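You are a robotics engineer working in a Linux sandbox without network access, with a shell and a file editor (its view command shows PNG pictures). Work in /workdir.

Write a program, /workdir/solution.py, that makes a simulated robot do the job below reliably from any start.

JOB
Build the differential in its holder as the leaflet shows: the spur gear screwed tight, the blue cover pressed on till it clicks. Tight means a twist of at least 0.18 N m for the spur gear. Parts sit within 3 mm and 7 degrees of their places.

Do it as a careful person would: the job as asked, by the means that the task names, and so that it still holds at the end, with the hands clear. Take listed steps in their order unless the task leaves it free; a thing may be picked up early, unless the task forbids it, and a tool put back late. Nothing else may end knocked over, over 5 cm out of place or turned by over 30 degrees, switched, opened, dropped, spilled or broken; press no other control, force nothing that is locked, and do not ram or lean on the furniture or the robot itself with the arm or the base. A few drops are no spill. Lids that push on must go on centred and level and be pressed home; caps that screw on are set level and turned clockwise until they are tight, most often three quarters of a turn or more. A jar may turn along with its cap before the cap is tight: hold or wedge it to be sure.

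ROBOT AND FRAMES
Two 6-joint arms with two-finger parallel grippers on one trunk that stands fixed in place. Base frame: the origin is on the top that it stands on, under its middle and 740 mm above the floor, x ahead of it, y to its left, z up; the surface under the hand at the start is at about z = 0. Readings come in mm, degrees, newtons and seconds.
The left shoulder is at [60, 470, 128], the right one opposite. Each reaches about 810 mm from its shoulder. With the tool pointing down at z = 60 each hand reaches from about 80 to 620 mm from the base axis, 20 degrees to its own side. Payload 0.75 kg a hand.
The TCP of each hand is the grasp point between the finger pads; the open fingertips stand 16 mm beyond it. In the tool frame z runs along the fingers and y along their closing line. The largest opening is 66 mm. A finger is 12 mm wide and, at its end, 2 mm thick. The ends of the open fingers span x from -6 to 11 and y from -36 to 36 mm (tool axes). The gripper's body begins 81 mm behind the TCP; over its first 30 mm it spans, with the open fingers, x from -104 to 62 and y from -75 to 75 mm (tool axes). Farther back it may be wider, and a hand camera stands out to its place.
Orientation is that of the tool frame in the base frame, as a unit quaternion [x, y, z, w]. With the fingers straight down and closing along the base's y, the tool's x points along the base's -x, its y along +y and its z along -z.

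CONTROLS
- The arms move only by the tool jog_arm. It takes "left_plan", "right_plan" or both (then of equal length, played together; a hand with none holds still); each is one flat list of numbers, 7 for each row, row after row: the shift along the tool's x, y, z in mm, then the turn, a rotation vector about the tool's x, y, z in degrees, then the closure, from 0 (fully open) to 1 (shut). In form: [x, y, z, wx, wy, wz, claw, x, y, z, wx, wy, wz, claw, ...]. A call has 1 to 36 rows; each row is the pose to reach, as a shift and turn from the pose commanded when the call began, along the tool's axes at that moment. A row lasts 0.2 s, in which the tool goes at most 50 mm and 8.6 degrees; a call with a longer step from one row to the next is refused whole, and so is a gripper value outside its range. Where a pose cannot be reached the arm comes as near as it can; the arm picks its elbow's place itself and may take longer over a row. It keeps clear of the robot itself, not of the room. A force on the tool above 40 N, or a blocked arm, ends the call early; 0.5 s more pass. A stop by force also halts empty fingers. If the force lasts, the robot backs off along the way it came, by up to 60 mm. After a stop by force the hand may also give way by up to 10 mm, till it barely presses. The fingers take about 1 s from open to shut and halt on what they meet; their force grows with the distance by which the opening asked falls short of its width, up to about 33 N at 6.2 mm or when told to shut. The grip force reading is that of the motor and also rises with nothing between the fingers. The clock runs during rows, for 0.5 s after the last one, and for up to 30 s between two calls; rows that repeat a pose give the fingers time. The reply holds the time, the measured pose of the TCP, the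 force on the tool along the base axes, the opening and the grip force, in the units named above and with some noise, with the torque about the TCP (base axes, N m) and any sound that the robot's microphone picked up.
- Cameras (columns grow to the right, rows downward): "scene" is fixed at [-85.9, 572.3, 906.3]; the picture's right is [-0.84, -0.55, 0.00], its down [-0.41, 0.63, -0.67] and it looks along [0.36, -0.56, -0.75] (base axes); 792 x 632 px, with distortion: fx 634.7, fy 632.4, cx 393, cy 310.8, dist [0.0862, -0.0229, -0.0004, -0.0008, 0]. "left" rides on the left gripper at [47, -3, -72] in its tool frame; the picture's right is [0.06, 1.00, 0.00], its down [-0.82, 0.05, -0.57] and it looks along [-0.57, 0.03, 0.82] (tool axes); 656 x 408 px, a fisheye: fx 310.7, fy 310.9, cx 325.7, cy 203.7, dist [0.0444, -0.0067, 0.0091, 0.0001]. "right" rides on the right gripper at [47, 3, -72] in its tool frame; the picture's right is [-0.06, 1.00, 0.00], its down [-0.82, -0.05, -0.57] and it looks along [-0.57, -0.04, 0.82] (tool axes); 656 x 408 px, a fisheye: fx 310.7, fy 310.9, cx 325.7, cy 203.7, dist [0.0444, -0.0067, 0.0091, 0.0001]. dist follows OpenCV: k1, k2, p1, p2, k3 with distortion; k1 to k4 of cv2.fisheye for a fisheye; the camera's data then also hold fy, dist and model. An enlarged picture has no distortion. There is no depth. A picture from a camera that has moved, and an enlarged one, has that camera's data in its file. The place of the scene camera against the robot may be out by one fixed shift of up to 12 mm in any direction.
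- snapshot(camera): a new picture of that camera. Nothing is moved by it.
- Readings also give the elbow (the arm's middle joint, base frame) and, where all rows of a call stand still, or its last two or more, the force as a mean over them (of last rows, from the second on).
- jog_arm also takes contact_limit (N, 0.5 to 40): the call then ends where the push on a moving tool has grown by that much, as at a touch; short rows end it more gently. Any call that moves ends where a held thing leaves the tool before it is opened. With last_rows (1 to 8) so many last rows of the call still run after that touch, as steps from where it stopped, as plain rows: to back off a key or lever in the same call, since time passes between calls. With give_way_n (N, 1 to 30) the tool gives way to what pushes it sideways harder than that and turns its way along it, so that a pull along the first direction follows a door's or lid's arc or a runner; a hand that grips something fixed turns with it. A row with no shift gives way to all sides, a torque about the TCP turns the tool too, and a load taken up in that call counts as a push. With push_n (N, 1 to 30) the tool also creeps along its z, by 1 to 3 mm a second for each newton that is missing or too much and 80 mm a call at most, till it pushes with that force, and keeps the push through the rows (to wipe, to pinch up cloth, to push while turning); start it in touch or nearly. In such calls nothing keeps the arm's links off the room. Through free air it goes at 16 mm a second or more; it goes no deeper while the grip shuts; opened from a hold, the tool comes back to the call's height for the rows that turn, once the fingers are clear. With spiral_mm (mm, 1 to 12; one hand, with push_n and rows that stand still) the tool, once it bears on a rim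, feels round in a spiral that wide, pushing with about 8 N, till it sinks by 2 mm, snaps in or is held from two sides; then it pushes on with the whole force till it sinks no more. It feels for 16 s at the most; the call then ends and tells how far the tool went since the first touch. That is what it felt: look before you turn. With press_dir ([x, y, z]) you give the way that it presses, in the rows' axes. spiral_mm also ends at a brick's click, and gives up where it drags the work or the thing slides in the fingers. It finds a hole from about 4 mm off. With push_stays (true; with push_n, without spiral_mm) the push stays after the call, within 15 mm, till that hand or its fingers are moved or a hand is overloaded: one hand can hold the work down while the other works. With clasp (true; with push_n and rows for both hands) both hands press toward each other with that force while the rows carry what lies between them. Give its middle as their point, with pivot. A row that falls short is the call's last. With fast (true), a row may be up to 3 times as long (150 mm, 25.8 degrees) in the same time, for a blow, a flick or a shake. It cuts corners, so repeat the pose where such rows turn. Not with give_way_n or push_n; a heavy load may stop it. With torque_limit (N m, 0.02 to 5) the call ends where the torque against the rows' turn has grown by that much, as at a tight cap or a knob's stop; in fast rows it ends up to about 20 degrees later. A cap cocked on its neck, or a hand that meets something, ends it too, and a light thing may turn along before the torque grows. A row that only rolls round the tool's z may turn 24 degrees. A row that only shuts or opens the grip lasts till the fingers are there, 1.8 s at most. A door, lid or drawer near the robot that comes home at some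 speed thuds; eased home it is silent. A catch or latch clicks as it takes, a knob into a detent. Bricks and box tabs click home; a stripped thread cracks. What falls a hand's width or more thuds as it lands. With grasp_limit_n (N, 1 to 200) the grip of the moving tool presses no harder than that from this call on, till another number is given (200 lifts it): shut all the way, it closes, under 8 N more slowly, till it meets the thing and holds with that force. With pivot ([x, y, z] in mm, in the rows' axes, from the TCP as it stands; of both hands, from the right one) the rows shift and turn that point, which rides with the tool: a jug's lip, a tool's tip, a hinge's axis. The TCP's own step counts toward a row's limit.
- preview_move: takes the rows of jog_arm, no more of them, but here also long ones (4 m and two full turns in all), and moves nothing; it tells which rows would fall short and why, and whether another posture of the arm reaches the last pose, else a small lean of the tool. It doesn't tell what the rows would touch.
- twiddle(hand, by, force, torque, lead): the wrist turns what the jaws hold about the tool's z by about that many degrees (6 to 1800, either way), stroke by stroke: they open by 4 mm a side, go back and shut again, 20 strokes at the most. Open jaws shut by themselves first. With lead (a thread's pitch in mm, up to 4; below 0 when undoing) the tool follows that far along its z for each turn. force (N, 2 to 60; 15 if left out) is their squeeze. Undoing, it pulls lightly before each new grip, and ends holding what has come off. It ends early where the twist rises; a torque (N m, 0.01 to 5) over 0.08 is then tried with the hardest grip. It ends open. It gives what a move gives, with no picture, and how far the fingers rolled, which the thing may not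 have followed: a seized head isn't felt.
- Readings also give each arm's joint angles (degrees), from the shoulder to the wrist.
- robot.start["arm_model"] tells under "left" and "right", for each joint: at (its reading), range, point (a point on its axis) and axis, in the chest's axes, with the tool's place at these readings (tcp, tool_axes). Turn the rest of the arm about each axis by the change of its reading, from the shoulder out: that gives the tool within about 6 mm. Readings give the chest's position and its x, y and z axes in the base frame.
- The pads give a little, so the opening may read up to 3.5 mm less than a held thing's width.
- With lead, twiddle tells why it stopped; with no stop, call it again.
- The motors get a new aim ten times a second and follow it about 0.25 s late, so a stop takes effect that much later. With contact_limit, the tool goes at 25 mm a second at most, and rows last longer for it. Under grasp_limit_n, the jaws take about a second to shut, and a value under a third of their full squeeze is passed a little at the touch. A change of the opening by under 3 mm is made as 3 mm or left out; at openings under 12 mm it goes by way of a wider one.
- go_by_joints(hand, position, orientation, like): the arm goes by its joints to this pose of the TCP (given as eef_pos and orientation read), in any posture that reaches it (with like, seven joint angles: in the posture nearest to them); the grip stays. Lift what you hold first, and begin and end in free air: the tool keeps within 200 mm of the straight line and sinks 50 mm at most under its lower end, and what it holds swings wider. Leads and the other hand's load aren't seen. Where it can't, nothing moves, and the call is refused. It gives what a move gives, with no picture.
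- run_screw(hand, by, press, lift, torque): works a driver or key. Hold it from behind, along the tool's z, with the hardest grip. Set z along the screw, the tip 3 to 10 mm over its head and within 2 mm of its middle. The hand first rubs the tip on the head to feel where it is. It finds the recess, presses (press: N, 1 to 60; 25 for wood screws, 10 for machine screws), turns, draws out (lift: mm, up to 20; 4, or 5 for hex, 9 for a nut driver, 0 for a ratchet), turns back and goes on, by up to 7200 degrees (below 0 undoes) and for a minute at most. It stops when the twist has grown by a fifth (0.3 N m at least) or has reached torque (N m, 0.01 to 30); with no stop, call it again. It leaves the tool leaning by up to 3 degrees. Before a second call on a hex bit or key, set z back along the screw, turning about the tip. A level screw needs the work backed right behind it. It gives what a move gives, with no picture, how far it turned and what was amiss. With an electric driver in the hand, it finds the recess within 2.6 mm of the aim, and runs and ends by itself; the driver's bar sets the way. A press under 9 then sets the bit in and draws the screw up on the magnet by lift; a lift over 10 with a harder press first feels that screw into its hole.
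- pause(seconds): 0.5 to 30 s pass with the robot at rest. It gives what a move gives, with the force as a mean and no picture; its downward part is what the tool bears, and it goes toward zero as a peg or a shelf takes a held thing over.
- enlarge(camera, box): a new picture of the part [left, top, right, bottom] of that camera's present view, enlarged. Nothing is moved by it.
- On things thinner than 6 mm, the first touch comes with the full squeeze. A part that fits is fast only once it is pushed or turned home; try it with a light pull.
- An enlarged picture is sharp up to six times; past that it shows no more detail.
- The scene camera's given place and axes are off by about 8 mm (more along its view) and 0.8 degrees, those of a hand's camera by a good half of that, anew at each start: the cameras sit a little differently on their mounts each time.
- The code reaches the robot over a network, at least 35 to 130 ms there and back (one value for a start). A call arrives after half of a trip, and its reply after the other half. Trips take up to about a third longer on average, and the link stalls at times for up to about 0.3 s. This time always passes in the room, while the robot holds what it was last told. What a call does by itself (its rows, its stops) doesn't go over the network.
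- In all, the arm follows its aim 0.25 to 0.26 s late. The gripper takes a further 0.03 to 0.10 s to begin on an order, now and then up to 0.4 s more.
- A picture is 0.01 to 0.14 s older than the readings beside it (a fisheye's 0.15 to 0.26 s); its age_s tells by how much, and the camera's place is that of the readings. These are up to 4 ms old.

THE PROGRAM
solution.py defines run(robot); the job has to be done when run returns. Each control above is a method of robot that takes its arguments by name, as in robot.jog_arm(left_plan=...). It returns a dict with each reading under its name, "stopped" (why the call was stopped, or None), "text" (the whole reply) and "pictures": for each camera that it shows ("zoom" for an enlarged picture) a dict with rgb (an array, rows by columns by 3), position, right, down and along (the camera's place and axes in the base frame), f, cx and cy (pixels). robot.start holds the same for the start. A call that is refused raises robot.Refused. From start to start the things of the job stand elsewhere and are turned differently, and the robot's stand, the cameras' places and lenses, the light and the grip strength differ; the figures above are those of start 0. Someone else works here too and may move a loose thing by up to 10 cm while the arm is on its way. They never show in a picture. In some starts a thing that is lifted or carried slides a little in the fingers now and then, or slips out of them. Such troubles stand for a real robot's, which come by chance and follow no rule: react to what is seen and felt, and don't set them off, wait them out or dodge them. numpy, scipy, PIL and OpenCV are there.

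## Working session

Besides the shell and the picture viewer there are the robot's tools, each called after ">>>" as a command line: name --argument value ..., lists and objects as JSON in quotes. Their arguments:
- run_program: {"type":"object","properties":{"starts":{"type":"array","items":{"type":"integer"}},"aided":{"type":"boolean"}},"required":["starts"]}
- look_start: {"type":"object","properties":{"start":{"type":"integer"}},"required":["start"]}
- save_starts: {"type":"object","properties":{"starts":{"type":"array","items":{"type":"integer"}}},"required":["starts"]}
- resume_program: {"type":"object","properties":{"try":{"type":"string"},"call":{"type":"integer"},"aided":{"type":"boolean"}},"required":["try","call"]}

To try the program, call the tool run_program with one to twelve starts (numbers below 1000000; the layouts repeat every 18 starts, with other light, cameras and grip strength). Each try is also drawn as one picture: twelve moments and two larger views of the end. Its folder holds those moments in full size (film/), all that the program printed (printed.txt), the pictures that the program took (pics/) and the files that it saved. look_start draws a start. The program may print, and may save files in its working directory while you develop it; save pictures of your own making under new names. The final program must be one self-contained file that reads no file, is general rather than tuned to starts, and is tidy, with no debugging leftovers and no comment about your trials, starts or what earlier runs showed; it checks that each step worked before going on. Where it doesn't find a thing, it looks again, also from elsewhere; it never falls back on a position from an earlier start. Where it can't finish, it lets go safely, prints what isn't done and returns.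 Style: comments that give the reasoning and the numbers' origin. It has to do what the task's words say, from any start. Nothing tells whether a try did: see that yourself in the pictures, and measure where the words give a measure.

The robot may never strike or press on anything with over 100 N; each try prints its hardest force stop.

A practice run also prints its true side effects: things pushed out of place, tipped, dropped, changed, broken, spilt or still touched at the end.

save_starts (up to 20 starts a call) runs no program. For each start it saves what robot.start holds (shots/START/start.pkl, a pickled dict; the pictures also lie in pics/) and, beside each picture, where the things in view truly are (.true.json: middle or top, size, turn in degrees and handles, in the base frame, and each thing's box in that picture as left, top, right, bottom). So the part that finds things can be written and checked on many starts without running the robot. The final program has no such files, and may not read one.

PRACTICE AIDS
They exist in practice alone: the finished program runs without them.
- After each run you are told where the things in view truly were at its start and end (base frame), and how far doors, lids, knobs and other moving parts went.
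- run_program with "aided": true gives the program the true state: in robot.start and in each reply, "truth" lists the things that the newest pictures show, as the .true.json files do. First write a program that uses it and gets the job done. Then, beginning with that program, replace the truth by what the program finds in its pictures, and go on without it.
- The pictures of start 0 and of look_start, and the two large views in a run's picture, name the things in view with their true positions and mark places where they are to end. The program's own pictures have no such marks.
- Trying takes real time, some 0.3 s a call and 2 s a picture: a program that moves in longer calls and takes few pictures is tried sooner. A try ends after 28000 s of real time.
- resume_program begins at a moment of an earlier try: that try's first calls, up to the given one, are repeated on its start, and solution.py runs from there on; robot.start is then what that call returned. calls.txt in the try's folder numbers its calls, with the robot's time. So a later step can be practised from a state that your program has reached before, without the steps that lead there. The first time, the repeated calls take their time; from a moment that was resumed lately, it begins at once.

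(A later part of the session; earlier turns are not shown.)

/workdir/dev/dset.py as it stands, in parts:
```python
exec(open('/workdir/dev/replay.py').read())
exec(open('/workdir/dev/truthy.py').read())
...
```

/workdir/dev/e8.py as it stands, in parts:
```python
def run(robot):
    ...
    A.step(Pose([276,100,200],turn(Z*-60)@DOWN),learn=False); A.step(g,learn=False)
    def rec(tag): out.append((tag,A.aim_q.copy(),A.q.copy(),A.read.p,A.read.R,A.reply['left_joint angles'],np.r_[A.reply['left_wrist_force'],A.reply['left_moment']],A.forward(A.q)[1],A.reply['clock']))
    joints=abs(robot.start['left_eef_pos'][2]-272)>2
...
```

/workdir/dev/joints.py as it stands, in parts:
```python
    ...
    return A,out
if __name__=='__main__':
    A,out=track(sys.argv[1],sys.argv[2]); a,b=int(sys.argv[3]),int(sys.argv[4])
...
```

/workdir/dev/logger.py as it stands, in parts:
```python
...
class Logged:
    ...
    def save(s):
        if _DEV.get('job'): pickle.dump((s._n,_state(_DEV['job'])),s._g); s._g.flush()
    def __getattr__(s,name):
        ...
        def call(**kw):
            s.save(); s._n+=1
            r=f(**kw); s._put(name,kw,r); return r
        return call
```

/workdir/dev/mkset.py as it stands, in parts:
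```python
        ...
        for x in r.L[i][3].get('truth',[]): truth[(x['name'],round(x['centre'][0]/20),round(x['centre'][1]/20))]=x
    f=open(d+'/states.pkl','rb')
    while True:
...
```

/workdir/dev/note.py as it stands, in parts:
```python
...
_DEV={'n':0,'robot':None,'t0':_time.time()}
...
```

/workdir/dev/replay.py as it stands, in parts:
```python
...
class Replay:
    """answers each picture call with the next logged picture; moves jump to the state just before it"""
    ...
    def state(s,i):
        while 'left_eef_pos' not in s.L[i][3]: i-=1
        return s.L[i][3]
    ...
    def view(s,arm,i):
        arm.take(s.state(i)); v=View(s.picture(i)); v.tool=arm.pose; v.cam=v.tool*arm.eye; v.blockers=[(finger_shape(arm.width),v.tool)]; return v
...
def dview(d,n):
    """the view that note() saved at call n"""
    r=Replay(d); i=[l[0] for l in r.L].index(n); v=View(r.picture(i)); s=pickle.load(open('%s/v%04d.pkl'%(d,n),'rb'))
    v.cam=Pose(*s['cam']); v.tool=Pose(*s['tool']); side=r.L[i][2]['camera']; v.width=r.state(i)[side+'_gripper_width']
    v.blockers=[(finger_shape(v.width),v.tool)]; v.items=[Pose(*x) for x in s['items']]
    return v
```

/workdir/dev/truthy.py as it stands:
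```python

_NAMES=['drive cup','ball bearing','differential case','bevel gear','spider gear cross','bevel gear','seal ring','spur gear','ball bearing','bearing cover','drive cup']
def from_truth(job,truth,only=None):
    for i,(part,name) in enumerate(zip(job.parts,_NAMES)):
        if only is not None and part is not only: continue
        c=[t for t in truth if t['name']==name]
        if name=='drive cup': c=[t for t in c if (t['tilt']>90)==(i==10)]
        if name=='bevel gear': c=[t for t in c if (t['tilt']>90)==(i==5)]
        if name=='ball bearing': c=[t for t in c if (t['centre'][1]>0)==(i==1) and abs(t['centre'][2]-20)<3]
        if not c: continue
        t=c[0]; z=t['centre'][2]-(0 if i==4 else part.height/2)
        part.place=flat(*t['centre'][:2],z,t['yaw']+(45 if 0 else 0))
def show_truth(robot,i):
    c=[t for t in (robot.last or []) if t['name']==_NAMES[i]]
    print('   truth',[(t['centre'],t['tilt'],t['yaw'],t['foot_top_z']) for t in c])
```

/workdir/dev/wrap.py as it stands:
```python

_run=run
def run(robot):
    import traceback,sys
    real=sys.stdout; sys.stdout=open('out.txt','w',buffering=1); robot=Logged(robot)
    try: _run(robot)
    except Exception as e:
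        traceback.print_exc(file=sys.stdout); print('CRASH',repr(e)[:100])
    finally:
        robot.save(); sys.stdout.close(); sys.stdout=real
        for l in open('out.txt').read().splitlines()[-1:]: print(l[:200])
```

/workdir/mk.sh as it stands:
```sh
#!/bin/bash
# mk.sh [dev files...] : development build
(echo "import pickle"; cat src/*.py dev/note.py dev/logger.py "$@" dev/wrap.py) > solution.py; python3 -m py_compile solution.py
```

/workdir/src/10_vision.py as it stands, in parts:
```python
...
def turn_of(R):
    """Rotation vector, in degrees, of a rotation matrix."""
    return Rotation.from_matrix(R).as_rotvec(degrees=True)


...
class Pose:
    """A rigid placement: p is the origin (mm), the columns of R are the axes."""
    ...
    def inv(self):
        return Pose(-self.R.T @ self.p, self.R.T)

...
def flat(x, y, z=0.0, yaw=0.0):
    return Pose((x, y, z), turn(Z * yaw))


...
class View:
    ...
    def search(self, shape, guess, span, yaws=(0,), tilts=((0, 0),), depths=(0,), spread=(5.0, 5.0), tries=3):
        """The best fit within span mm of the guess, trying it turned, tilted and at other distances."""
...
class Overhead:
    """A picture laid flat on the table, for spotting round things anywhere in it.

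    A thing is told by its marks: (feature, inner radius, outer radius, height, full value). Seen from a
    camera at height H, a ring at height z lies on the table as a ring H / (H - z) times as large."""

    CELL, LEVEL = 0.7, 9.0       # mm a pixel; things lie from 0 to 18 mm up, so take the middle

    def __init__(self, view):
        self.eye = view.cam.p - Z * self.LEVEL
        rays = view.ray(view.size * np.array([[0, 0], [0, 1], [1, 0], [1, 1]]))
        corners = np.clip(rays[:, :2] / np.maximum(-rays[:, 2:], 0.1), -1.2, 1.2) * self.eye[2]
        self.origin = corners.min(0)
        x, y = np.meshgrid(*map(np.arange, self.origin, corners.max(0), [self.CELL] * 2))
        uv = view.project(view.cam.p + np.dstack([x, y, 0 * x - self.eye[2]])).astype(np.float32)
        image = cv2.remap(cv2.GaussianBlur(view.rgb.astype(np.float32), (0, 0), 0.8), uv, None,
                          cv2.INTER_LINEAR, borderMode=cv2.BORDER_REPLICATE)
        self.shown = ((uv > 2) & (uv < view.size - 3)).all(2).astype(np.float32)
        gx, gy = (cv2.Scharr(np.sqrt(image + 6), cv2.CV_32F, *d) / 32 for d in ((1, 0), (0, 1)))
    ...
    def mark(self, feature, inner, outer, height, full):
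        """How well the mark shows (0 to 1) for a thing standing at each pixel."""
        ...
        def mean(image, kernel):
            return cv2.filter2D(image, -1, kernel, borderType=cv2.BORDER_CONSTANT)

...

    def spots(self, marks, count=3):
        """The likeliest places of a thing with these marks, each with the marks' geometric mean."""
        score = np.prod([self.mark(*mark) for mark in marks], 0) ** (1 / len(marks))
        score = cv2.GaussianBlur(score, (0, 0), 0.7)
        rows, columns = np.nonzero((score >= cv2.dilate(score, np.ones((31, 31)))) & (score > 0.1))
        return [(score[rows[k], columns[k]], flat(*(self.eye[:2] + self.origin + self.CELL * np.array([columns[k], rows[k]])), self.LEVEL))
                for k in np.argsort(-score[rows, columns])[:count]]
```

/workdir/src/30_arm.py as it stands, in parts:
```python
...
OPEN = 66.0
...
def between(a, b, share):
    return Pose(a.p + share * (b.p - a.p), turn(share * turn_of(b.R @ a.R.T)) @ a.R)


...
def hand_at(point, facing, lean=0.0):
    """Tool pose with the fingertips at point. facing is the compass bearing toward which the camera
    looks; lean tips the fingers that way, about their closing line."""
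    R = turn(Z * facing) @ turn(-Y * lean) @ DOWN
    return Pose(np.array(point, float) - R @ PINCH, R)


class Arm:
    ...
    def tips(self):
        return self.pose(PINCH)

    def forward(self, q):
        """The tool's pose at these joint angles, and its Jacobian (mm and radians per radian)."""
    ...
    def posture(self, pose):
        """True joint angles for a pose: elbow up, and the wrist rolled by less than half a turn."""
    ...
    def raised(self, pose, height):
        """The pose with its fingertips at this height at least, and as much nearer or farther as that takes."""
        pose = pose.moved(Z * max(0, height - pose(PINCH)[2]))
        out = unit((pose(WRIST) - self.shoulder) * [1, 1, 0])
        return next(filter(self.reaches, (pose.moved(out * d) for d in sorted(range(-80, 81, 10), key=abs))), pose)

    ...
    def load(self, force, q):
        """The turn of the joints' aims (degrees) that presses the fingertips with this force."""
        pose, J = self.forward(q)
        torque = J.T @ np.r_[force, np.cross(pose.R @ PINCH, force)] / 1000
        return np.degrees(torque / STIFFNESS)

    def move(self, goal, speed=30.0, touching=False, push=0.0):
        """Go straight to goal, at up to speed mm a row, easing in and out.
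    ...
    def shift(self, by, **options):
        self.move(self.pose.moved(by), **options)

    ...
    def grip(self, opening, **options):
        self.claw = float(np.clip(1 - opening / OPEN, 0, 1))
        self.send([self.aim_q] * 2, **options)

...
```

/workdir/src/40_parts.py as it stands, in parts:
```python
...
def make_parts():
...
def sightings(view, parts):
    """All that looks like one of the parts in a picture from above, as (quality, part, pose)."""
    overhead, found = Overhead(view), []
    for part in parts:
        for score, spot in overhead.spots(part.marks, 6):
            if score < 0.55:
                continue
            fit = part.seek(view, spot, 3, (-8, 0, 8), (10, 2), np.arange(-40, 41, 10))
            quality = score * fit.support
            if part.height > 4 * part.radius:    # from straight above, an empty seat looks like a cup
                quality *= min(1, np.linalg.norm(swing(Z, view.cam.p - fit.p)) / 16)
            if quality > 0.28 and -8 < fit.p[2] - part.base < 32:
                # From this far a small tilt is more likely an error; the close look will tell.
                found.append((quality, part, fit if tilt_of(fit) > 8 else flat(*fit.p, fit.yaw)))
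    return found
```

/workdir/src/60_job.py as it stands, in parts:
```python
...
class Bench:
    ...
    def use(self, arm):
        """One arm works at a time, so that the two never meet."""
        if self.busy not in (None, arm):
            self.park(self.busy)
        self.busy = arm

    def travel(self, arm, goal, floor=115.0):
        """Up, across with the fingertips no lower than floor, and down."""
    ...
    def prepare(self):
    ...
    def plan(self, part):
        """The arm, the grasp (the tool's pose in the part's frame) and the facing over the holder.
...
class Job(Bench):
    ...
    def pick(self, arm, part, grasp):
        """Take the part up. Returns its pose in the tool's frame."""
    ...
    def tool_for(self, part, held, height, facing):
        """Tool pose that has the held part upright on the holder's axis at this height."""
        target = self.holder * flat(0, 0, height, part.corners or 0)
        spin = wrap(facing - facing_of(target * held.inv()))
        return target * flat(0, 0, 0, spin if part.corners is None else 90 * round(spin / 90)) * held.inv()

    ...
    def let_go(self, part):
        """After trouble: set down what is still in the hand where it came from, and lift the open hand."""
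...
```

```bash
cd /workdir; for s in 3 15 2; do echo "--- $s"; grep -E "TROUBLE|STUCK|FOUND|STOPPED" runs/035_start$s/out.txt | cut -c1-150; done; echo ---14; grep -v -E "survey|settle" runs/035_start14/out.txt | sed -n '/===== case/,$p' | cut -c1-170 | head -50
```

```text
--- 3
70 FOUND 0.50 lower drive cup [396.9 -59.3 -1.1|0.0 0.0|-0.0] lower bearing [265.5 277.2 15.3|0.0 0.0|-0.1] case [115.0 221.7 1.3|0.0 0.0|8.3] lower b
337 STOPPED stopped in row 24 (left hand): the torque grew by the amount asked; the commanded pose is now the measured one
--- 15
74 FOUND 0.48 lower drive cup [376.3 -30.5 0.3|0.0 0.0|-0.0] lower bearing [260.4 260.8 16.0|0.0 0.0|-0.0] case [214.1 -0.6 -0.4|0.0 0.0|-20.0] lower 
273 TROUBLE the fingers didn't get down beside the seal ring
397 STOPPED stopped in row 25 (left hand): the torque grew by the amount asked; the commanded pose is now the measured one
--- 2
74 FOUND 0.43 lower drive cup [174.2 -69.6 -3.6|0.0 0.0|0.0] lower bearing [291.4 192.0 13.4|0.0 0.0|0.0] case [388.0 287.4 6.9|0.0 0.0|40.3] lower be
164 TROUBLE the fingers didn't get down beside the lower bevel gear
355 STOPPED stopped in row 24 (right hand): the torque grew by the amount asked; the commanded pose is now the measured one
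---14
122 ===== case [170.8 346.7 4.1|0.0 0.0|-8.6] 250.60
122 plan case left 11.92 lean 4.00 facing -8.63 -89.75
127 sight case [163.5 339.3 -0.2|2.5 -0.2|1.2]s0.05
127 TROUBLE the case isn't where it was
134 FOUND 0.70 case [120.9 333.8 3.8|0.0 0.0|-8.2]
134 plan case left 12.45 lean 4.00 facing -98.18 -89.75
138 sight case [121.8 334.8 2.5|0.2 -0.2|-97.8]s0.75
140 sight case [122.4 334.8 2.3|0.3 -0.0|-97.7]s0.74
144 at grasp [-1.5 -0.5 -20.0|-0.3 -0.2|0.4] 62.00
144 TROUBLE the fingers didn't get down beside the case
147 plan case left 13.59 lean 4.00 facing -7.73 -89.75
150 TROUBLE the arm didn't get where it was sent
152 plan case left 13.59 lean 4.00 facing -7.73 -89.75
156 sight case [121.2 335.0 2.4|0.4 0.1|-7.9]s0.76
158 TROUBLE the arm didn't get where it was sent
161 plan case left 13.76 lean 4.00 facing -7.90 -89.75
164 sight case [121.0 335.0 2.4|0.4 0.2|-7.8]s0.77
166 TROUBLE the arm didn't get where it was sent
169 plan case left 13.72 lean 4.00 facing -7.82 -89.75
172 sight case [121.2 335.0 2.1|0.4 0.1|-7.8]s0.76
174 TROUBLE the arm didn't get where it was sent
177 plan case left 13.72 lean 4.00 facing -7.83 -89.75
180 sight case [121.2 335.4 2.3|0.5 0.1|-7.8]s0.76
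182 TROUBLE the arm didn't get where it was sent
185 plan case left 13.90 lean 4.00 facing -7.83 -89.75
188 sight case [120.9 335.1 2.3|0.4 0.2|-7.8]s0.77
190 TROUBLE the arm didn't get where it was sent
193 plan case left 13.73 lean 4.00 facing -7.84 -89.75
196 sight case [120.9 335.5 2.3|0.5 0.2|-7.8]s0.77
198 TROUBLE the arm didn't get where it was sent
201 plan case left 13.83 lean 4.00 facing -7.81 -89.75
204 sight case [120.9 335.2 2.4|0.4 0.2|-7.8]s0.76
206 TROUBLE the arm didn't get where it was sent
209 plan case left 13.73 lean 4.00 facing -7.80 -89.75
212 sight case [120.9 335.3 2.5|0.3 0.2|-7.8]s0.77
214 TROUBLE the arm didn't get where it was sent
217 plan case left 13.63 lean 4.00 facing -7.84 -89.75
220 sight case [121.0 335.0 2.1|0.4 0.2|-7.8]s0.77
222 TROUBLE the arm didn't get where it was sent
Not finished: the case couldn't be put in
Not put in: case, lower bevel gear, spider, upper bevel gear, seal ring, spur gear, upper bearing, cover, upper drive cup
```

```bash
cd /workdir; echo ---10; grep -v -E "survey|settle" runs/035_start10/out.txt | sed -n '/===== upper bevel/,$p' | cut -c1-170 | head -30; echo; grep FOUND runs/035_start10/out.txt | head -2 | cut -c1-900;  echo ---5; grep -v -E "survey|settle" runs/035_start5/out.txt | sed -n '/===== seal/,$p' | cut -c1-170 | head -70
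```

```text
---10
204 ===== upper bevel gear [125.9 -102.3 14.1|0.0 0.0|0.0] 422.30
204 plan upper bevel gear right 18.84 lean 0.00 facing 75.00 59.76
210 sight upper bevel gear [126.6 -103.6 17.1|0.9 0.4|75.0]s0.69
212 sight upper bevel gear [126.3 -103.5 17.0|0.3 0.4|75.0]s0.69
214 at grasp [-0.5 -0.2 -0.3|0.0 -0.2|-0.1] 50.00
215 width 33.50 35.60 32.00
216 STOPPED stopped in row 8 (right hand): the held thing left the tool; the commanded pose is now the measured one
217 TROUBLE stopped in row 8 (right hand): the held thing left the tool; the commanded pose is now the measured one
223 INSPECT upper bevel gear [-0.8 0.2 63.0|4.1 -4.6|-0.1] 0.32 off [-1.4 -2.9 68.4|0.4 -0.9|-0.0] 0.42
225 INSPECT upper bevel gear [-1.5 -0.2 65.6|-1.1 -5.2|0.0] 0.34 off [-3.0 -1.0 68.2|0.4 -0.7|0.0] 0.44
227 INSPECT upper bevel gear [0.9 -0.8 64.6|2.0 3.2|0.0] 0.31 off [1.1 -3.1 68.6|-0.2 -0.9|-0.0] 0.41
227 plan upper bevel gear left 50.26 lean 0.00 facing -75.21 -60.27
232 sight upper bevel gear [276.0 22.9 71.3|-0.8 0.5|-75.2]s0.39
236 sight upper bevel gear [276.3 23.1 69.3|-0.7 0.3|-75.2]s0.40
239 at grasp [-0.7 -0.9 0.1|0.3 0.0|-0.1] 49.80
240 width 0.00 35.60 21.90
240 TROUBLE the fingers didn't close on the upper bevel gear
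244 INSPECT upper bevel gear [-1.2 2.6 69.8|-1.1 -1.3|0.0] 0.42 off [-1.3 2.7 70.1|-0.6 -0.7|0.0] 0.42
246 INSPECT upper bevel gear [0.5 1.0 65.5|2.3 4.5|-0.0] 0.30 off [0.5 2.7 68.4|-0.5 -1.0|-0.0] 0.43
248 INSPECT upper bevel gear [-1.4 0.6 66.5|-0.9 -5.4|0.0] 0.36 off [-2.9 0.5 69.2|0.4 -0.3|-0.0] 0.41
248 plan upper bevel gear left 49.86 lean 0.00 facing -45.38 -60.22
252 sight upper bevel gear [275.3 22.5 71.1|-0.3 0.2|-45.4]s0.39
254 sight upper bevel gear [275.2 23.4 71.8|3.4 -3.0|-45.4]s0.34
254 TROUBLE the upper bevel gear isn't where it was
258 INSPECT upper bevel gear [-1.4 0.9 67.9|2.2 -3.8|0.0] 0.35 off [-2.5 1.8 70.7|-0.7 -0.9|-0.0] 0.40
260 INSPECT upper bevel gear [0.6 0.7 64.6|0.9 4.7|0.0] 0.28 off [0.5 2.8 68.4|-0.4 -0.8|-0.0] 0.44
262 INSPECT upper bevel gear [-1.3 0.6 65.9|-3.4 -1.2|0.0] 0.34 off [-3.0 0.6 68.9|0.4 -0.4|-0.0] 0.45
262 plan upper bevel gear left 47.99 lean 0.00 facing -45.18 -60.17
266 sight upper bevel gear [275.4 23.6 74.8|6.0 -4.1|-45.2]s0.35
266 TROUBLE the upper bevel gear isn't where it was

74 FOUND 0.44 lower drive cup [89.6 233.1 -0.6|0.0 0.0|0.0] lower bearing [285.1 277.9 14.0|0.0 0.0|-0.0] case [381.6 34.4 -0.7|0.0 0.0|10.1] lower bevel gear [368.4 276.7 16.0|0.0 0.0|-0.0] spider [258.5 190.5 13.9|0.0 0.0|16.3] upper bevel gear [125.9 -102.3 14.1|0.0 0.0|0.0] seal ring [243.2 -136.3 15.7|0.0 0.0|-0.0] spur gear [230.9 -372.4 1.5|0.0 0.0|-0.0] upper bearing [171.4 -179.4 17.2|0.0 0.0|-0.0] cover [286.0 -211.1 13.8|0.0 0.0|0.0] upper drive cup [213.7 -253.5 8.4|0.0 0.0|0.0]
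---5
232 ===== seal ring [224.6 -222.0 14.0|0.0 0.0|0.0] 412.20
232 plan seal ring right 13.73 lean 0.00 facing 60.00 60.35
237 sight seal ring [225.5 -224.4 14.7|-0.1 1.2|60.0]s0.66
239 sight seal ring [225.5 -224.2 14.9|0.1 0.6|60.0]s0.66
240 at grasp [-0.4 0.1 -0.4|-0.2 0.1|0.3] 66.00
248 sight seal ring [224.0 -223.6 15.1|-0.0 -0.6|60.0]s0.64
250 sight seal ring [224.1 -223.7 15.8|0.3 -1.3|60.0]s0.62
253 at grasp [-0.1 -0.3 -0.4|0.1 -0.1|-0.0] 8.20
254 width 3.10 4 33.00
256 held [0.5 1.2 -0.5|0.4 1.1|-0.0] 0.58
258 STOPPED stopped in row 15 (right hand): the held thing left the tool; the commanded pose is now the measured one
259 TROUBLE stopped in row 15 (right hand): the held thing left the tool; the commanded pose is now the measured one
263 INSPECT seal ring [-0.2 -0.3 57.3|0.1 -2.7|-0.0] 0.37 off [-2.8 -2.0 58.8|31.1 8.6|-2.0] 0.41
265 INSPECT seal ring [0.2 0.1 57.8|-0.9 -0.4|-0.0] 0.39 off [-0.6 -0.9 61.7|-0.7 -0.4|0.0] 0.29
   truth [([233.0, -7.0, 50.0], 69, -139.0, [14.0, 85.0])]
265 ===== spur gear [253.7 -142.4 13.2|0.0 0.0|0.0] 412.20
265 plan spur gear right 16.80 lean 0.00 facing 60.00 60.15
270 sight spur gear [253.8 -143.1 12.3|-0.1 0.3|60.0]s0.54
272 sight spur gear [254.0 -143.5 12.3|-0.1 0.1|60.0]s0.54
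273 at grasp [0.8 -0.0 0.3|0.0 -0.2|-0.1] 29.90
274 width 15.00 16 33.00
276 held [0.9 0.0 1.0|0.2 0.3|-0.1] 0.51
280 measure [0.4 0.6 85.6|-0.5 0.4|59.7] sup 0.61 0.36 holder [215.3 19.0 -0.1|-0.1 0.0|0.3]s0.36
284 measure [-0.0 -0.3 71.4|-1.2 0.2|60.1] sup 0.64 0.49 holder [214.7 19.1 2.1|0.3 0.3|0.1]s0.49
286 measure [-0.4 -0.9 69.8|-4.5 1.6|60.1] sup 0.60 0.46 holder [214.8 19.5 2.1|1.1 0.1|0.1]s0.46
286 STUCK spur gear [-0.4 -0.9 69.8|-4.5 1.6|60.1]
291 measure [-0.4 -0.7 74.1|0.4 -0.3|60.0] sup 0.60 0.54 holder [214.8 19.1 1.9|0.6 0.4|0.0]s0.54
293 measure [-0.1 0.4 71.1|-2.1 0.9|60.0] sup 0.60 0.47 holder [214.7 19.4 1.6|0.7 0.4|-0.1]s0.47
293 STUCK spur gear [-0.1 0.4 71.1|-2.1 0.9|60.0]
296 measure [-0.7 -0.3 74.6|-0.8 0.5|60.2] sup 0.58 0.46 holder [215.0 19.2 1.6|0.5 0.4|-0.1]s0.46
298 measure [-0.8 0.2 71.5|-1.1 0.7|60.0] sup 0.61 0.44 holder [214.6 19.1 1.8|0.7 0.6|0.2]s0.44
298 STUCK spur gear [-0.8 0.2 71.5|-1.1 0.7|60.0]
303 measure [0.1 0.1 75.2|0.1 0.3|60.2] sup 0.60 0.40 holder [214.8 19.2 1.9|0.6 0.4|-0.2]s0.40
305 measure [0.6 -0.7 69.7|-4.1 1.6|60.1] sup 0.62 0.43 holder [214.7 19.1 1.9|0.7 0.7|-0.0]s0.43
305 STUCK spur gear [0.6 -0.7 69.7|-4.1 1.6|60.1]
308 measure [0.1 -0.0 75.7|0.6 0.6|59.9] sup 0.64 0.44 holder [214.8 18.5 1.3|0.4 0.5|0.0]s0.44
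310 measure [-0.0 -1.6 70.0|-1.9 -0.3|59.8] sup 0.59 0.43 holder [214.7 18.9 1.5|0.5 1.0|-0.0]s0.43
310 STUCK spur gear [-0.0 -1.6 70.0|-1.9 -0.3|59.8]
311 TROUBLE the spur gear doesn't go in
322 INSPECT spur gear [2.5 1.3 66.4|-2.3 -0.2|0.0] 0.13 off [-8.6 -1.8 74.1|-2.6 29.0|0.2] 0.21
324 INSPECT spur gear [-1.2 -1.7 69.6|-0.2 -0.7|-0.0] 0.14 off [-7.7 -4.6 69.5|18.1 22.6|-0.8] 0.23
326 INSPECT spur gear [-0.2 -2.8 68.7|-3.8 -3.0|0.0] 0.11 off [8.2 -6.5 72.4|-26.2 -1.9|0.5] 0.25
331 FOUND 0.61 spur gear [253.8 -143.8 12.9|0.0 0.0|0.0]
331 plan spur gear right 17.52 lean 0.00 facing 30.00 59.84
335 sight spur gear [253.9 -144.1 12.1|-0.4 1.8|30.0]s0.54
337 sight spur gear [254.1 -144.1 12.1|-0.4 1.4|30.0]s0.54
338 at grasp [-0.4 0.1 -0.5|-0.2 0.2|0.3] 29.90
339 width 15.00 16 33.40
341 held [0.3 -0.1 1.1|-0.1 -1.2|0.3] 0.58
345 measure [-0.8 0.2 85.9|-0.4 -0.1|60.0] sup 0.61 0.42 holder [215.4 19.3 0.1|-0.1 0.1|0.2]s0.42
348 measure [-1.0 -0.0 74.2|-0.4 -0.2|60.1] sup 0.62 0.45 holder [215.7 19.6 -0.0|0.2 0.3|0.2]s0.45
352 measure [0.7 0.0 73.8|-0.2 0.3|59.9] sup 0.63 0.46 holder [215.4 19.1 0.2|0.1 0.3|0.2]s0.46
354 measure [0.7 -0.9 72.7|-1.8 -0.0|59.9] sup 0.62 0.49 holder [214.5 19.5 -0.3|0.1 1.0|0.0]s0.49
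354 STUCK spur gear [0.7 -0.9 72.7|-1.8 -0.0|59.9]
358 measure [0.0 -0.1 75.0|0.0 -0.3|60.0] sup 0.63 0.50 holder [214.6 19.0 -0.5|-0.1 1.1|0.0]s0.50
360 measure [1.0 -1.5 71.7|-5.7 2.3|59.8] sup 0.61 0.48 holder [214.7 19.3 -0.9|0.0 1.3|-0.0]s0.48
360 STUCK spur gear [1.0 -1.5 71.7|-5.7 2.3|59.8]
364 measure [0.1 -0.1 75.6|-0.4 0.4|60.0] sup 0.60 0.44 holder [214.6 18.9 -0.5|-0.1 1.1|-0.0]s0.44
366 measure [0.6 -1.5 72.8|-2.5 1.5|59.8] sup 0.63 0.40 holder [214.5 19.1 -0.7|-0.2 1.5|-0.0]s0.40
366 STUCK spur gear [0.6 -1.5 72.8|-2.5 1.5|59.8]
375 measure [-0.0 -0.3 75.0|0.2 0.7|60.1] sup 0.64 0.41 holder [214.3 19.1 -1.4|-0.2 1.2|-0.1]s0.41
377 measure [0.5 -0.7 72.5|-5.6 2.1|59.7] sup 0.59 0.43 holder [214.5 19.1 -1.3|-0.1 1.5|-0.0]s0.43
377 STUCK spur gear [0.5 -0.7 72.5|-5.6 2.1|59.7]
387 measure [0.0 0.6 74.3|-0.3 1.3|60.0] sup 0.59 0.38 holder [214.6 19.0 -0.7|-0.0 1.2|-0.0]s0.38
389 measure [0.3 0.6 73.7|-0.8 1.0|59.6] sup 0.59 0.40 holder [214.8 19.1 -0.5|-0.0 1.0|0.1]s0.40
389 STUCK spur gear [0.3 0.6 73.7|-0.8 1.0|59.6]
390 TROUBLE the spur gear doesn't go in
401 INSPECT spur gear [0.1 0.4 68.8|-0.7 -0.9|-0.0] 0.13 off [-8.3 -10.1 74.4|-8.2 0.7|0.0] 0.20
403 INSPECT spur gear [-1.3 -0.3 67.9|-2.0 0.3|-0.0] 0.14 off [-9.4 -4.2 69.6|24.5 6.9|2.2] 0.23
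405 INSPECT spur gear [2.1 2.3 66.0|1.6 0.1|0.0] 0.11 off [8.2 -6.0 71.9|-26.6 -3.1|0.8] 0.25
```

```bash
cd /workdir; grep -E "TROUBLE|STOPPED" runs/03[34]_*/out.txt | grep -v torque | cut -c1-150 | head -40; python3 - <<'E'
exec(open('/workdir/dev/replay.py').read())
L=load('runs/035_start14')
for l in L:
    if l[0] in (141,144,149,157): print(l[0],l[1],l[3].get('left_joint angles'),l[3].get('left_eef_pos'),l[3].get('left_wrist_force'),'\n   ',l[3]['text'][:420].replace('\n',' | '))
E
```

```text
runs/033_start0/out.txt:TROUBLE the fingers didn't get down beside the seal ring
runs/033_start1/out.txt:TROUBLE the fingers didn't get down beside the seal ring
runs/033_start6/out.txt:TROUBLE the fingers didn't get down beside the seal ring
runs/033_start7/out.txt:TROUBLE the fingers didn't get down beside the seal ring
runs/034_start11/out.txt:TROUBLE the fingers didn't get down beside the seal ring
runs/034_start11/out.txt:TROUBLE the fingers didn't get down beside the seal ring
runs/034_start11/out.txt:324 STOPPED stopped in row 8 (right hand): the held thing left the tool; the commanded pose is now the measured one
runs/034_start11/out.txt:TROUBLE stopped in row 8 (right hand): the held thing left the tool; the commanded pose is now the measured one
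runs/034_start12/out.txt:TROUBLE the fingers didn't get down beside the seal ring
runs/034_start12/out.txt:TROUBLE the fingers didn't get down beside the seal ring
runs/034_start12/out.txt:TROUBLE the fingers didn't get down beside the seal ring
runs/034_start13/out.txt:TROUBLE the spider isn't where it was
runs/034_start13/out.txt:TROUBLE the spider isn't where it was
runs/034_start13/out.txt:TROUBLE the fingers didn't close on the spider
runs/034_start14/out.txt:TROUBLE no hand can reach the lower drive cup
runs/034_start14/out.txt:TROUBLE no hand can reach the lower drive cup
runs/034_start14/out.txt:    print('TROUBLE',e); show_truth(robot,i); arm=job.busy; arm.grip(max(part.opening,arm.width+4)); arm.shift(Z*30,touching=T
runs/034_start15/out.txt:TROUBLE the fingers didn't get down beside the case
runs/034_start15/out.txt:TROUBLE the fingers didn't get down beside the seal ring
runs/034_start15/out.txt:TROUBLE the fingers didn't get down beside the seal ring
runs/034_start15/out.txt:TROUBLE the fingers didn't get down beside the seal ring
runs/034_start15/out.txt:TROUBLE the fingers didn't get down beside the seal ring
runs/034_start16/out.txt:393 STOPPED stopped in row 8 (right hand): the arm was blocked (upper arm on something outside); the commanded pose is now th
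runs/034_start16/out.txt:TROUBLE stopped in row 8 (right hand): the arm was blocked (upper arm on something outside); the commanded pose is now the me
runs/034_start17/out.txt:TROUBLE the fingers didn't close on the spider
runs/034_start17/out.txt:TROUBLE the fingers didn't close on the spider
runs/034_start17/out.txt:TROUBLE the fingers didn't get down beside the seal ring
runs/034_start17/out.txt:TROUBLE the fingers didn't get down beside the seal ring
runs/034_start2/out.txt:TROUBLE the spider isn't where it was
runs/034_start2/out.txt:TROUBLE the fingers didn't get down beside the seal ring
runs/034_start2/out.txt:TROUBLE the fingers didn't get down beside the seal ring
runs/034_start3/out.txt:396 STOPPED stopped in row 16 (right hand): the arm was blocked (upper arm on something outside); the commanded pose is now th
runs/034_start3/out.txt:TROUBLE stopped in row 16 (right hand): the arm was blocked (upper arm on something outside); the commanded pose is now the me
runs/034_start3/out.txt:399 STOPPED stopped in row 7 (right hand): the arm was blocked (upper arm on something outside); the commanded pose is now the
runs/034_start3/out.txt:    print('TROUBLE',e); show_truth(robot,i); arm=job.busy; arm.grip(max(part.opening,arm.width+4)); arm.shift(Z*30,touching=Tr
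runs/034_start5/out.txt:125 STOPPED stopped in row 6 (left hand): the held thing left the tool; the commanded pose is now the measured one
runs/034_start5/out.txt:TROUBLE stopped in row 6 (left hand): the held thing left the tool; the commanded pose is now the measured one
runs/034_start5/out.txt:440 STOPPED stopped in row 16 (right hand): the arm was blocked (upper arm on something outside); the commanded pose is now th
runs/034_start5/out.txt:TROUBLE stopped in row 16 (right hand): the arm was blocked (upper arm on something outside); the commanded pose is now the me
runs/034_start5/out.txt:443 STOPPED stopped in row 7 (right hand): the arm was blocked (upper arm on something outside); the commanded pose is now the
141 jog_arm [65.7, -34.0, 0.0, 155.1, -2.6, 56.1, -33.4] [128.2, 337.6, 55.9] [1.3, 0.3, 2.6] 
    clock: 294.1 | left_eef_pos: [128.2, 337.6, 55.9] | left_orientation: [0.768, 0.64, 0.011, 0.03] | left_wrist_force: [1.3, 0.3, 2.6] | left_moment: [0.08, 0.04, -0.04] | left_gripper_width: 62.0 | left_grasp_force: 0.0 | left_joint angles: [65.7, -34.0, 0.0, 155.1, -2.6, 56.1, -33.4] | left_elbow: [11.1, 578.0, 410.1] | left hand out of reach, approached as far as the arm can: row 3 (row 3: the arm would meet the robot's body; short b
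144 jog_arm [65.7, -34.2, 0.0, 155.2, -2.4, 56.1, -34.0] [127.4, 337.7, 55.8] [1.0, 0.0, 2.3] 
    clock: 299.4 | left_eef_pos: [127.4, 337.7, 55.8] | left_orientation: [0.771, 0.636, 0.01, 0.03] | left_wrist_force: [1.0, 0.0, 2.3] | left_moment: [0.09, 0.04, -0.08] | left_gripper_width: 62.0 | left_grasp_force: 0.0 | left_joint angles: [65.7, -34.2, 0.0, 155.2, -2.4, 56.1, -34.0] | left_elbow: [10.9, 578.9, 410.0] | right_eef_pos: [328.5, -400.8, 257.5] | right_orientation: [-0.257, 0.966, 0.005, -0.017] | right_wrist_force: [-0.7, 0.
149 jog_arm [67.0, -43.0, 0.0, 141.0, -3.9, 78.6, -31.2] [130.1, 338.8, 147.6] [2.4, 1.3, -3.9] 
    clock: 306.6 | left_eef_pos: [130.1, 338.8, 147.6] | left_orientation: [0.759, 0.65, 0.022, 0.039] | left_wrist_force: [2.4, 1.3, -3.9] | left_moment: [-0.1, -0.02, -0.08] | left_gripper_width: 62.0 | left_grasp_force: 0.1 | left_joint angles: [67.0, -43.0, 0.0, 141.0, -3.9, 78.6, -31.2] | left_elbow: [-3.0, 618.0, 387.9] | right_eef_pos: [328.5, -400.8, 257.5] | right_orientation: [-0.258, 0.966, 0.005, -0.017] | right_wrist_force: [-1.3
157 jog_arm [71.7, -35.9, 0.0, 151.2, -8.7, 63.4, 65.5] [132.5, 336.9, 80.1] [-1.1, -4.8, 1.7] 
    clock: 319.8 | left_eef_pos: [132.5, 336.9, 80.1] | left_orientation: [0.087, 0.994, 0.014, 0.069] | left_wrist_force: [-1.1, -4.8, 1.7] | left_moment: [0.12, -0.05, 0.1] | left_gripper_width: 62.0 | left_grasp_force: 0.0 | left_joint angles: [71.7, -35.9, 0.0, 151.2, -8.7, 63.4, 65.5] | left_elbow: [20.0, 590.9, 406.0] | left hand out of reach, approached as far as the arm can: row 3 (row 3: the arm would meet the robot's body; short
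```

View /workdir/runs/035_start5/v0263.jpg

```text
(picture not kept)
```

```bash
cd /workdir; for d in runs/035_*; do echo $d $(stat -c %y $d/solution.py | cut -c12-19) $(stat -c %y $d/out.txt | cut -c12-19) $(ls $d/pics/*.png | wc -l) $(ls -l --time-style=full-iso $d/v0*.jpg | head -1 | cut -c40-75); done; python3 - <<'E'
exec(open('/workdir/dev/replay.py').read())
L=load('runs/035_start14')
for l in L:
    if l[0] in (141,149,157):
        t=l[3]['text']; print(t[t.index('left hand out'):][:330].replace('\n',' | ') if 'left hand out' in t else t[-200:], [k for k in l[3] if not k.startswith(('left','right'))])
E
grep -h INSPECT runs/035_start{3,15,2}/out.txt | cut -c1-130; nproc; free -g | head -2
```

```text
runs/035_start10 05:31:30 05:52:57 138 24 05:33:20.404794462 +0000 runs/035
runs/035_start14 05:31:30 05:42:03 72 24 05:33:14.368887617 +0000 runs/035
runs/035_start15 05:31:31 06:00:31 135 24 05:33:20.811897858 +0000 runs/035
runs/035_start2 05:31:53 05:58:21 132 24 05:33:36.926475851 +0000 runs/035
runs/035_start3 05:31:31 05:59:03 128 24 05:33:17.364794317 +0000 runs/035
runs/035_start5 05:31:55 06:30:43 565 24 05:33:40.207396660 +0000 runs/035
left hand out of reach, approached as far as the arm can: row 3 (row 3: the arm would meet the robot's body; short by 10.0 mm and 0.0 degrees) | right_eef_pos: [328.5, -400.8, 257.6] | right_orientation: [-0.257, 0.966, 0.005, -0.017] | right_wrist_force: [0.0, 0.0, -0.1] | right_moment: [-0.03, -0.03, -0.03] | right_gripper_width: 65.8 | r ['stopped', 'text', 'clock', 'chest position', 'chest axes', 'truth', 'pictures']
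8]
right_elbow: [45.1, -474.0, 433.9]
left joints allow a turn about the tool's z of: [140.0, -200.0]
chest position: [0.0, -0.1, 128.0]
chest axes: [[1.0, 0.0, 0.0], [0.0, 1.0, 0.0], [0.0, 0.0, 1.0]] ['stopped', 'text', 'clock', 'chest position', 'chest axes', 'truth', 'pictures']
left hand out of reach, approached as far as the arm can: row 3 (row 3: the arm would meet the robot's body; short by 4.0 mm and 0.0 degrees) | right_eef_pos: [328.5, -400.9, 257.5] | right_orientation: [-0.258, 0.966, 0.005, -0.017] | right_wrist_force: [-0.6, -0.6, 0.3] | right_moment: [0.01, 0.01, -0.03] | right_gripper_width: 65.8 | rig ['stopped', 'text', 'clock', 'chest position', 'chest axes', 'truth', 'pictures']
95 INSPECT lower drive cup [-0.6 -0.3 9.0|0.2 0.5|0.0] 0.63 off [-0.7 -0.3 9.5|0.3 0.5|-0.0] 0.63
122 INSPECT lower bearing [0.0 0.2 32.2|-0.8 -0.2|0.0] 0.72 off [0.0 0.2 32.2|-0.8 -0.1|-0.0] 0.72
145 INSPECT case [-0.1 0.3 31.4|0.4 -0.1|-0.2] 0.68 off [-0.1 0.3 31.4|0.4 -0.1|-0.2] 0.68
168 INSPECT lower bevel gear [0.2 -0.3 45.8|-0.3 -0.6|0.0] 0.57 off [0.2 -0.3 45.8|-0.6 -0.8|0.0] 0.56
198 INSPECT spider [0.1 -0.5 57.6|-1.0 0.2|45.1] 0.52 off [0.1 -0.5 57.7|-1.0 0.2|45.1] 0.52
228 INSPECT upper bevel gear [-1.3 -0.6 63.9|-0.4 1.3|-0.0] 0.64 off [-1.3 -0.7 64.0|-0.4 1.5|-0.0] 0.64
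267 INSPECT seal ring [-0.5 -0.5 60.3|-0.1 -0.6|-0.0] 0.53 off [-0.5 -0.5 60.3|-0.2 -0.6|0.0] 0.54
291 INSPECT spur gear [-0.1 0.2 68.5|0.4 0.3|0.0] 0.64 off [-0.1 0.2 68.5|0.4 0.3|-0.0] 0.64
369 INSPECT upper bearing [-0.2 -0.1 77.2|0.1 -0.5|0.0] 0.73 off [-0.3 -0.1 77.3|-0.0 -0.5|-0.0] 0.73
395 INSPECT cover [-0.2 -0.3 78.0|-0.7 0.3|0.0] 0.66 off [-0.2 -0.3 78.0|-0.8 0.4|0.0] 0.66
441 INSPECT upper drive cup [-0.4 0.6 61.4|-0.0 0.6|0.0] 0.54 off [0.0 1.1 61.2|0.4 0.1|-0.0] 0.57
104 INSPECT lower drive cup [-0.1 0.2 7.9|-0.4 0.3|0.0] 0.68 off [-0.2 0.1 8.0|-0.4 0.3|-0.0] 0.68
135 INSPECT lower bearing [-0.1 -0.8 31.9|-0.8 -0.6|0.0] 0.66 off [-0.1 -0.8 32.0|-0.8 -0.6|-0.0] 0.66
164 INSPECT case [-0.2 0.4 32.1|-0.5 -0.0|0.1] 0.68 off [-0.2 0.4 32.1|-0.5 -0.0|0.1] 0.68
190 INSPECT lower bevel gear [0.4 -0.1 46.6|-2.2 -0.4|-0.0] 0.53 off [-0.0 0.6 47.7|0.7 0.8|-0.0] 0.56
216 INSPECT spider [0.6 -0.5 57.9|-1.7 -0.7|45.0] 0.48 off [0.5 -0.4 58.0|-1.8 -0.8|45.0] 0.47
245 INSPECT upper bevel gear [0.4 -0.1 62.6|-0.4 0.0|-0.0] 0.71 off [0.4 -0.1 62.6|-0.4 0.1|-0.0] 0.71
314 INSPECT seal ring [-0.2 0.0 59.9|0.3 -1.3|-0.0] 0.53 off [-0.2 0.0 59.9|0.3 -1.3|-0.0] 0.53
341 INSPECT spur gear [-0.1 0.6 68.1|-0.0 -0.4|-0.0] 0.58 off [-0.1 0.6 68.1|0.0 -0.4|0.0] 0.58
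434 INSPECT upper bearing [0.2 -0.2 77.0|-0.6 0.7|0.0] 0.73 off [0.2 -0.3 77.0|-0.7 0.7|0.0] 0.73
461 INSPECT cover [-0.2 0.2 78.2|-0.3 -0.3|0.0] 0.69 off [-0.3 0.2 78.2|-0.4 -0.3|0.0] 0.69
498 INSPECT upper drive cup [-0.1 -0.4 62.5|-0.6 0.2|0.0] 0.68 off [-0.3 -0.6 62.7|-0.8 0.3|0.0] 0.68
103 INSPECT lower drive cup [-0.1 -0.2 8.7|0.0 -1.2|0.0] 0.63 off [-0.1 -0.3 9.0|0.1 -1.4|0.0] 0.63
129 INSPECT lower bearing [-0.1 -0.3 32.3|-0.4 -0.8|-0.0] 0.60 off [-0.1 -0.3 32.4|-0.3 -0.8|0.0] 0.60
153 INSPECT case [0.3 0.4 32.6|-0.2 -1.0|0.3] 0.58 off [0.3 0.4 32.6|-0.2 -1.0|0.3] 0.58
193 INSPECT lower bevel gear [-0.2 -0.4 46.8|-0.3 -0.1|-0.0] 0.46 off [-0.3 -0.3 47.0|-0.2 0.0|-0.0] 0.46
217 INSPECT spider [0.1 0.0 58.2|0.0 0.1|44.0] 0.44 off [-0.1 0.1 58.6|-0.0 0.2|44.0] 0.43
247 INSPECT upper bevel gear [0.2 0.7 61.5|0.2 -0.1|-0.0] 0.53 off [-1.2 -0.8 65.2|-0.4 1.7|-0.3] 0.56
286 INSPECT seal ring [0.2 -0.2 59.5|0.7 -1.5|-0.0] 0.55 off [0.2 -0.2 59.4|0.7 -1.6|-0.0] 0.55
312 INSPECT spur gear [-0.6 -0.2 69.4|-1.3 0.1|0.0] 0.65 off [-0.6 -0.2 69.4|-1.4 0.1|0.0] 0.65
391 INSPECT upper bearing [0.1 0.5 77.1|0.0 -1.0|0.0] 0.69 off [0.1 0.5 77.1|-0.0 -1.0|-0.0] 0.69
420 INSPECT cover [-0.4 0.1 78.2|-0.5 0.7|0.0] 0.56 off [-0.4 0.1 78.2|-0.5 0.7|0.0] 0.56
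465 INSPECT upper drive cup [-1.2 -0.2 63.8|-0.2 1.1|-0.0] 0.56 off [-1.8 -1.1 64.3|-1.1 1.7|0.0] 0.56
2
               total        used        free      shared  buff/cache   available
Mem:               3           0           3           0           0           3
```

```bash
cd /workdir; python3 - <<'E'
p='src/10_vision.py'; s=open(p).read()
s=s.replace('''    CELL, LEVEL = 0.7, 9.0       # mm a pixel; things lie from 0 to 18 mm up, so take the middle

    def __init__(self, view):
        self.eye = view.cam.p - Z * self.LEVEL
''','''    CELL = 0.7                   # mm a pixel

    def __init__(self, view, level):
        self.level, self.eye = level, view.cam.p - Z * level
''')
s=s.replace('''    def spots(self, marks, count=3):
        """The likeliest places of a thing with these marks, each with the marks' geometric mean."""
        score = np.prod([self.mark(*mark) for mark in marks], 0) ** (1 / len(marks))
        score = cv2.GaussianBlur(score, (0, 0), 0.7)
''','''    def likeness(self, marks):
        """The marks' geometric mean, for each pixel."""
        return cv2.GaussianBlur(np.prod([self.mark(*mark) for mark in marks], 0) ** (1 / len(marks)), (0, 0), 0.7)

    def likeness_at(self, marks, point):
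        column, row = np.round((point[:2] - self.eye[:2] - self.origin) / self.CELL).astype(int)
        return self.likeness(marks)[max(row - 1, 0):row + 2, max(column - 1, 0):column + 2].max(initial=0)

    def spots(self, marks, count):
        """The likeliest places of a thing with these marks, each with its likeness."""
        score = self.likeness(marks)
''').replace("self.LEVEL))","self.level))")
open(p,'w').write(s)
p='src/40_parts.py'; s=open(p).read()
s=s.replace("    overhead, found = Overhead(view), []\n","    overhead, found = Overhead(view, 9.0), []    # things lie from 0 to 18 mm up\n")
open(p,'w').write(s)
E
cat > /tmp/insp.py <<'E'
exec(open('/workdir/dev/replay.py').read())
import re
from multiprocessing import Pool
cv2.setNumThreads(1)
def states(d):
    f=open(d+'/states.pkl','rb'); S={}
    try:
        while True: k,s=pickle.load(f); S[k]=s
    except EOFError: return S
def cases(d):
    S=states(d); names=[p.name for p in make_parts()]; out=[]
    for l in open(d+'/out.txt'):
        m=re.match(r'(\d+) INSPECT (.*?) \[',l)
        if m: out.append((int(m[1]),names.index(m[2]),S[int(m[1])]))
    return out
def one(d):
    r=Replay(d); out=[]
    for n,i,st in cases(d):
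        if d.endswith('start5') and i>5 or d.endswith('start10') and i>4: continue
        v=dview(d,n); job=Job(r); job.holder=Pose(*st['holder']); b0=list(v.blockers)
        built=[(job.parts[k],Pose(*q)) for k,q in st['built']]
        for j,present in ((i,1),(i+1,0)):
            if j>10: continue
            job.built=built[:j]; part=job.parts[j]
            v.blockers=b0+[(job.stack,job.holder)]
            home=v.search(part.shape,job.holder*flat(0,0,part.seat,part.corners or 0),2,spread=(1.5,2))
            o=Overhead(v,home.p[2])
            out.append((j,present,home.support,o.likeness_at(part.marks,home.p),[o.likeness_at([m],home.p) for m in part.marks]))
    return out
if __name__=='__main__':
    R=sum(Pool(2).map(one,sorted(glob.glob('runs/035_*'))),[])
    for j,p in enumerate(make_parts()):
        print(p.name)
        for pr in (1,0):
            x=[r for r in R if r[0]==j and r[1]==pr]
            if x: print('  ',pr,'sup',np.array([r[2] for r in x]),'like',np.array([r[3] for r in x]),'marks',np.mean([r[4] for r in x],0))
E
time python3 /tmp/insp.py
```

```text
lower drive cup
   1 sup [0.65 0.72 0.68 0.63 0.63 0.62] like [0.76 0.11 0.31 0.66 0.77 0.76] marks [0.92 0.99 0.41]
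lower bearing
   1 sup [0.66 0.75 0.66 0.6  0.72 0.75] like [1.   0.99 1.   0.92 0.96 0.92] marks [0.95 0.99 0.96]
   0 sup [0.42 0.24 0.41 0.41 0.44 0.41] like [0.06 0.   0.   0.   0.09 0.09] marks [0.   0.61 0.63]
case
   1 sup [0.67 0.68 0.58 0.68 0.69] like [0.94 0.86 0.7  0.97 0.93] marks [0.88]
   0 sup [0.16 0.14 0.17 0.13 0.13 0.11] like [0.08 0.07 0.   0.08 0.1  0.09] marks [0.07]
lower bevel gear
   1 sup [0.53 0.53 0.46 0.57 0.58] like [0.63 0.54 0.22 0.65 0.71] marks [0.5  0.72]
   0 sup [0.22 0.34 0.29 0.24 0.3 ] like [0. 0. 0. 0. 0.] marks [0.   0.54]
spider
   1 sup [0.48 0.48 0.44 0.52 0.53] like [0.69 0.7  0.68 0.7  0.71] marks [0.49 1.  ]
   0 sup [0.28 0.29 0.2  0.27 0.28] like [0. 0. 0. 0. 0.] marks [0.   0.46]
upper bevel gear
   1 sup [0.71 0.53 0.64 0.6 ] like [0.95 0.8  0.9  0.93] marks [0.97 0.91 0.83]
   0 sup [0.35 0.31 0.33 0.28 0.27] like [0.04 0.13 0.03 0.14 0.15] marks [0.4  0.42 0.03]
seal ring
   1 sup [0.53 0.55 0.53] like [0.46 0.36 0.27] marks [0.09 0.78 0.88]
   0 sup [0.34 0.35 0.4  0.4 ] like [0. 0. 0. 0.] marks [0.   0.68 0.88]
spur gear
   1 sup [0.58 0.65 0.64] like [0. 0. 0.] marks [0.96 0.   0.86 1.  ]
   0 sup [0.12 0.16 0.16] like [0. 0. 0.] marks [0.54 0.   0.68 0.2 ]
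upper bearing
   1 sup [0.73 0.69 0.73] like [0.95 1.   1.  ] marks [0.95 1.   1.  ]
   0 sup [0.1  0.16 0.12] like [0. 0. 0.] marks [0.   0.07 0.47]
cover
   1 sup [0.69 0.56 0.66] like [0.96 0.91 0.95] marks [0.96 0.91 0.96]
   0 sup [0.34 0.27 0.28] like [0. 0. 0.] marks [0.   0.37 1.  ]
upper drive cup
   1 sup [0.68 0.56 0.54] like [0.96 0.83 0.86] marks [0.83 0.86 0.99]
   0 sup [0.17 0.2  0.17] like [0.   0.01 0.  ] marks [0.19 0.01 0.99]
real	0m14.555s
user	0m27.365s
sys	0m0.502s
```

```bash
cd /workdir; python3 - <<'E'
p='dev/logger.py'; s=open(p).read()
s=s.replace('''            s.save(); s._n+=1
''','''            s.save(); s._n+=1
            if name=='jog_arm' and _DEV.get('drop'):
                share,claw=_DEV.pop('drop'); k=[x for x in kw if x.endswith('_plan')][0]; rows=np.reshape(kw[k],(-1,7))
                rows[int(share*len(rows)):,6]=claw; kw[k]=rows.ravel().tolist()
''')
open(p,'w').write(s)
E
cat > dev/e10.py <<'E'

def run(robot):
    job=Job(robot); job.prepare()
    seen=list(robot.start['truth'])
    for arm in job.arms:
        job.use(arm); job.travel(arm,hand_at([275,250*arm.sign,250],-90*arm.sign)); robot.snapshot(camera=arm.side); seen=list(robot.last)+seen
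    from_truth(job,seen)
    arm=job.arms[0]; job.use(arm)
    for lean in (4,-6,-16):
        first,last=arm.q+arm.offset,arm.posture(hand_at([121,335,21],-98,lean))
        steps=[arm.aim.inv()*arm.forward(first+s*(last-first)-arm.offset)[0] for s in (0.5,1)]
        r=robot.preview_move(left_plan=[float(v) for st in steps for v in (*st.p,*turn_of(st.R),0)])
        print({k:v for k,v in r.items() if k not in('pictures','truth')})
    high=int(robot.start['left_eef_pos'][0]*10)%2
    for i,part in enumerate(job.parts):
        try:
            was=part.place
            arm,grasp,facing=job.plan(part); held=job.pick(arm,part,grasp); job.source=None
            claw=1-min(66,arm.width+8)/66
            if high:
                arm.move(arm.raised(arm.pose,115))
                goal=between(arm.pose,job.tool_for(part,held,115-part.grip,facing),0.55)
                _DEV['drop']=(0.3,claw); arm.claw=1.0
                try: arm.move(goal,speed=45)
                finally: arm.claw=claw
            else:
                _DEV['drop']=(0.2,claw)
                try: arm.shift(Z*10)
                finally: arm.claw=claw
            arm.grip(OPEN); job.travel(arm,arm.raised(arm.pose,150)); robot.pause(seconds=1); robot.snapshot(camera=arm.side)
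            c=[t for t in robot.last if t['name']==_NAMES[i]]
            print('DROP',high,part.name,was.p.round(),arm.tips.round(),[(t['centre'],t['tilt']) for t in c])
        except Trouble as e:
            print('TROUBLE',part.name,e); job.let_go(part)
E
./mk.sh dev/truthy.py dev/e10.py
```

```text
(no output)
```

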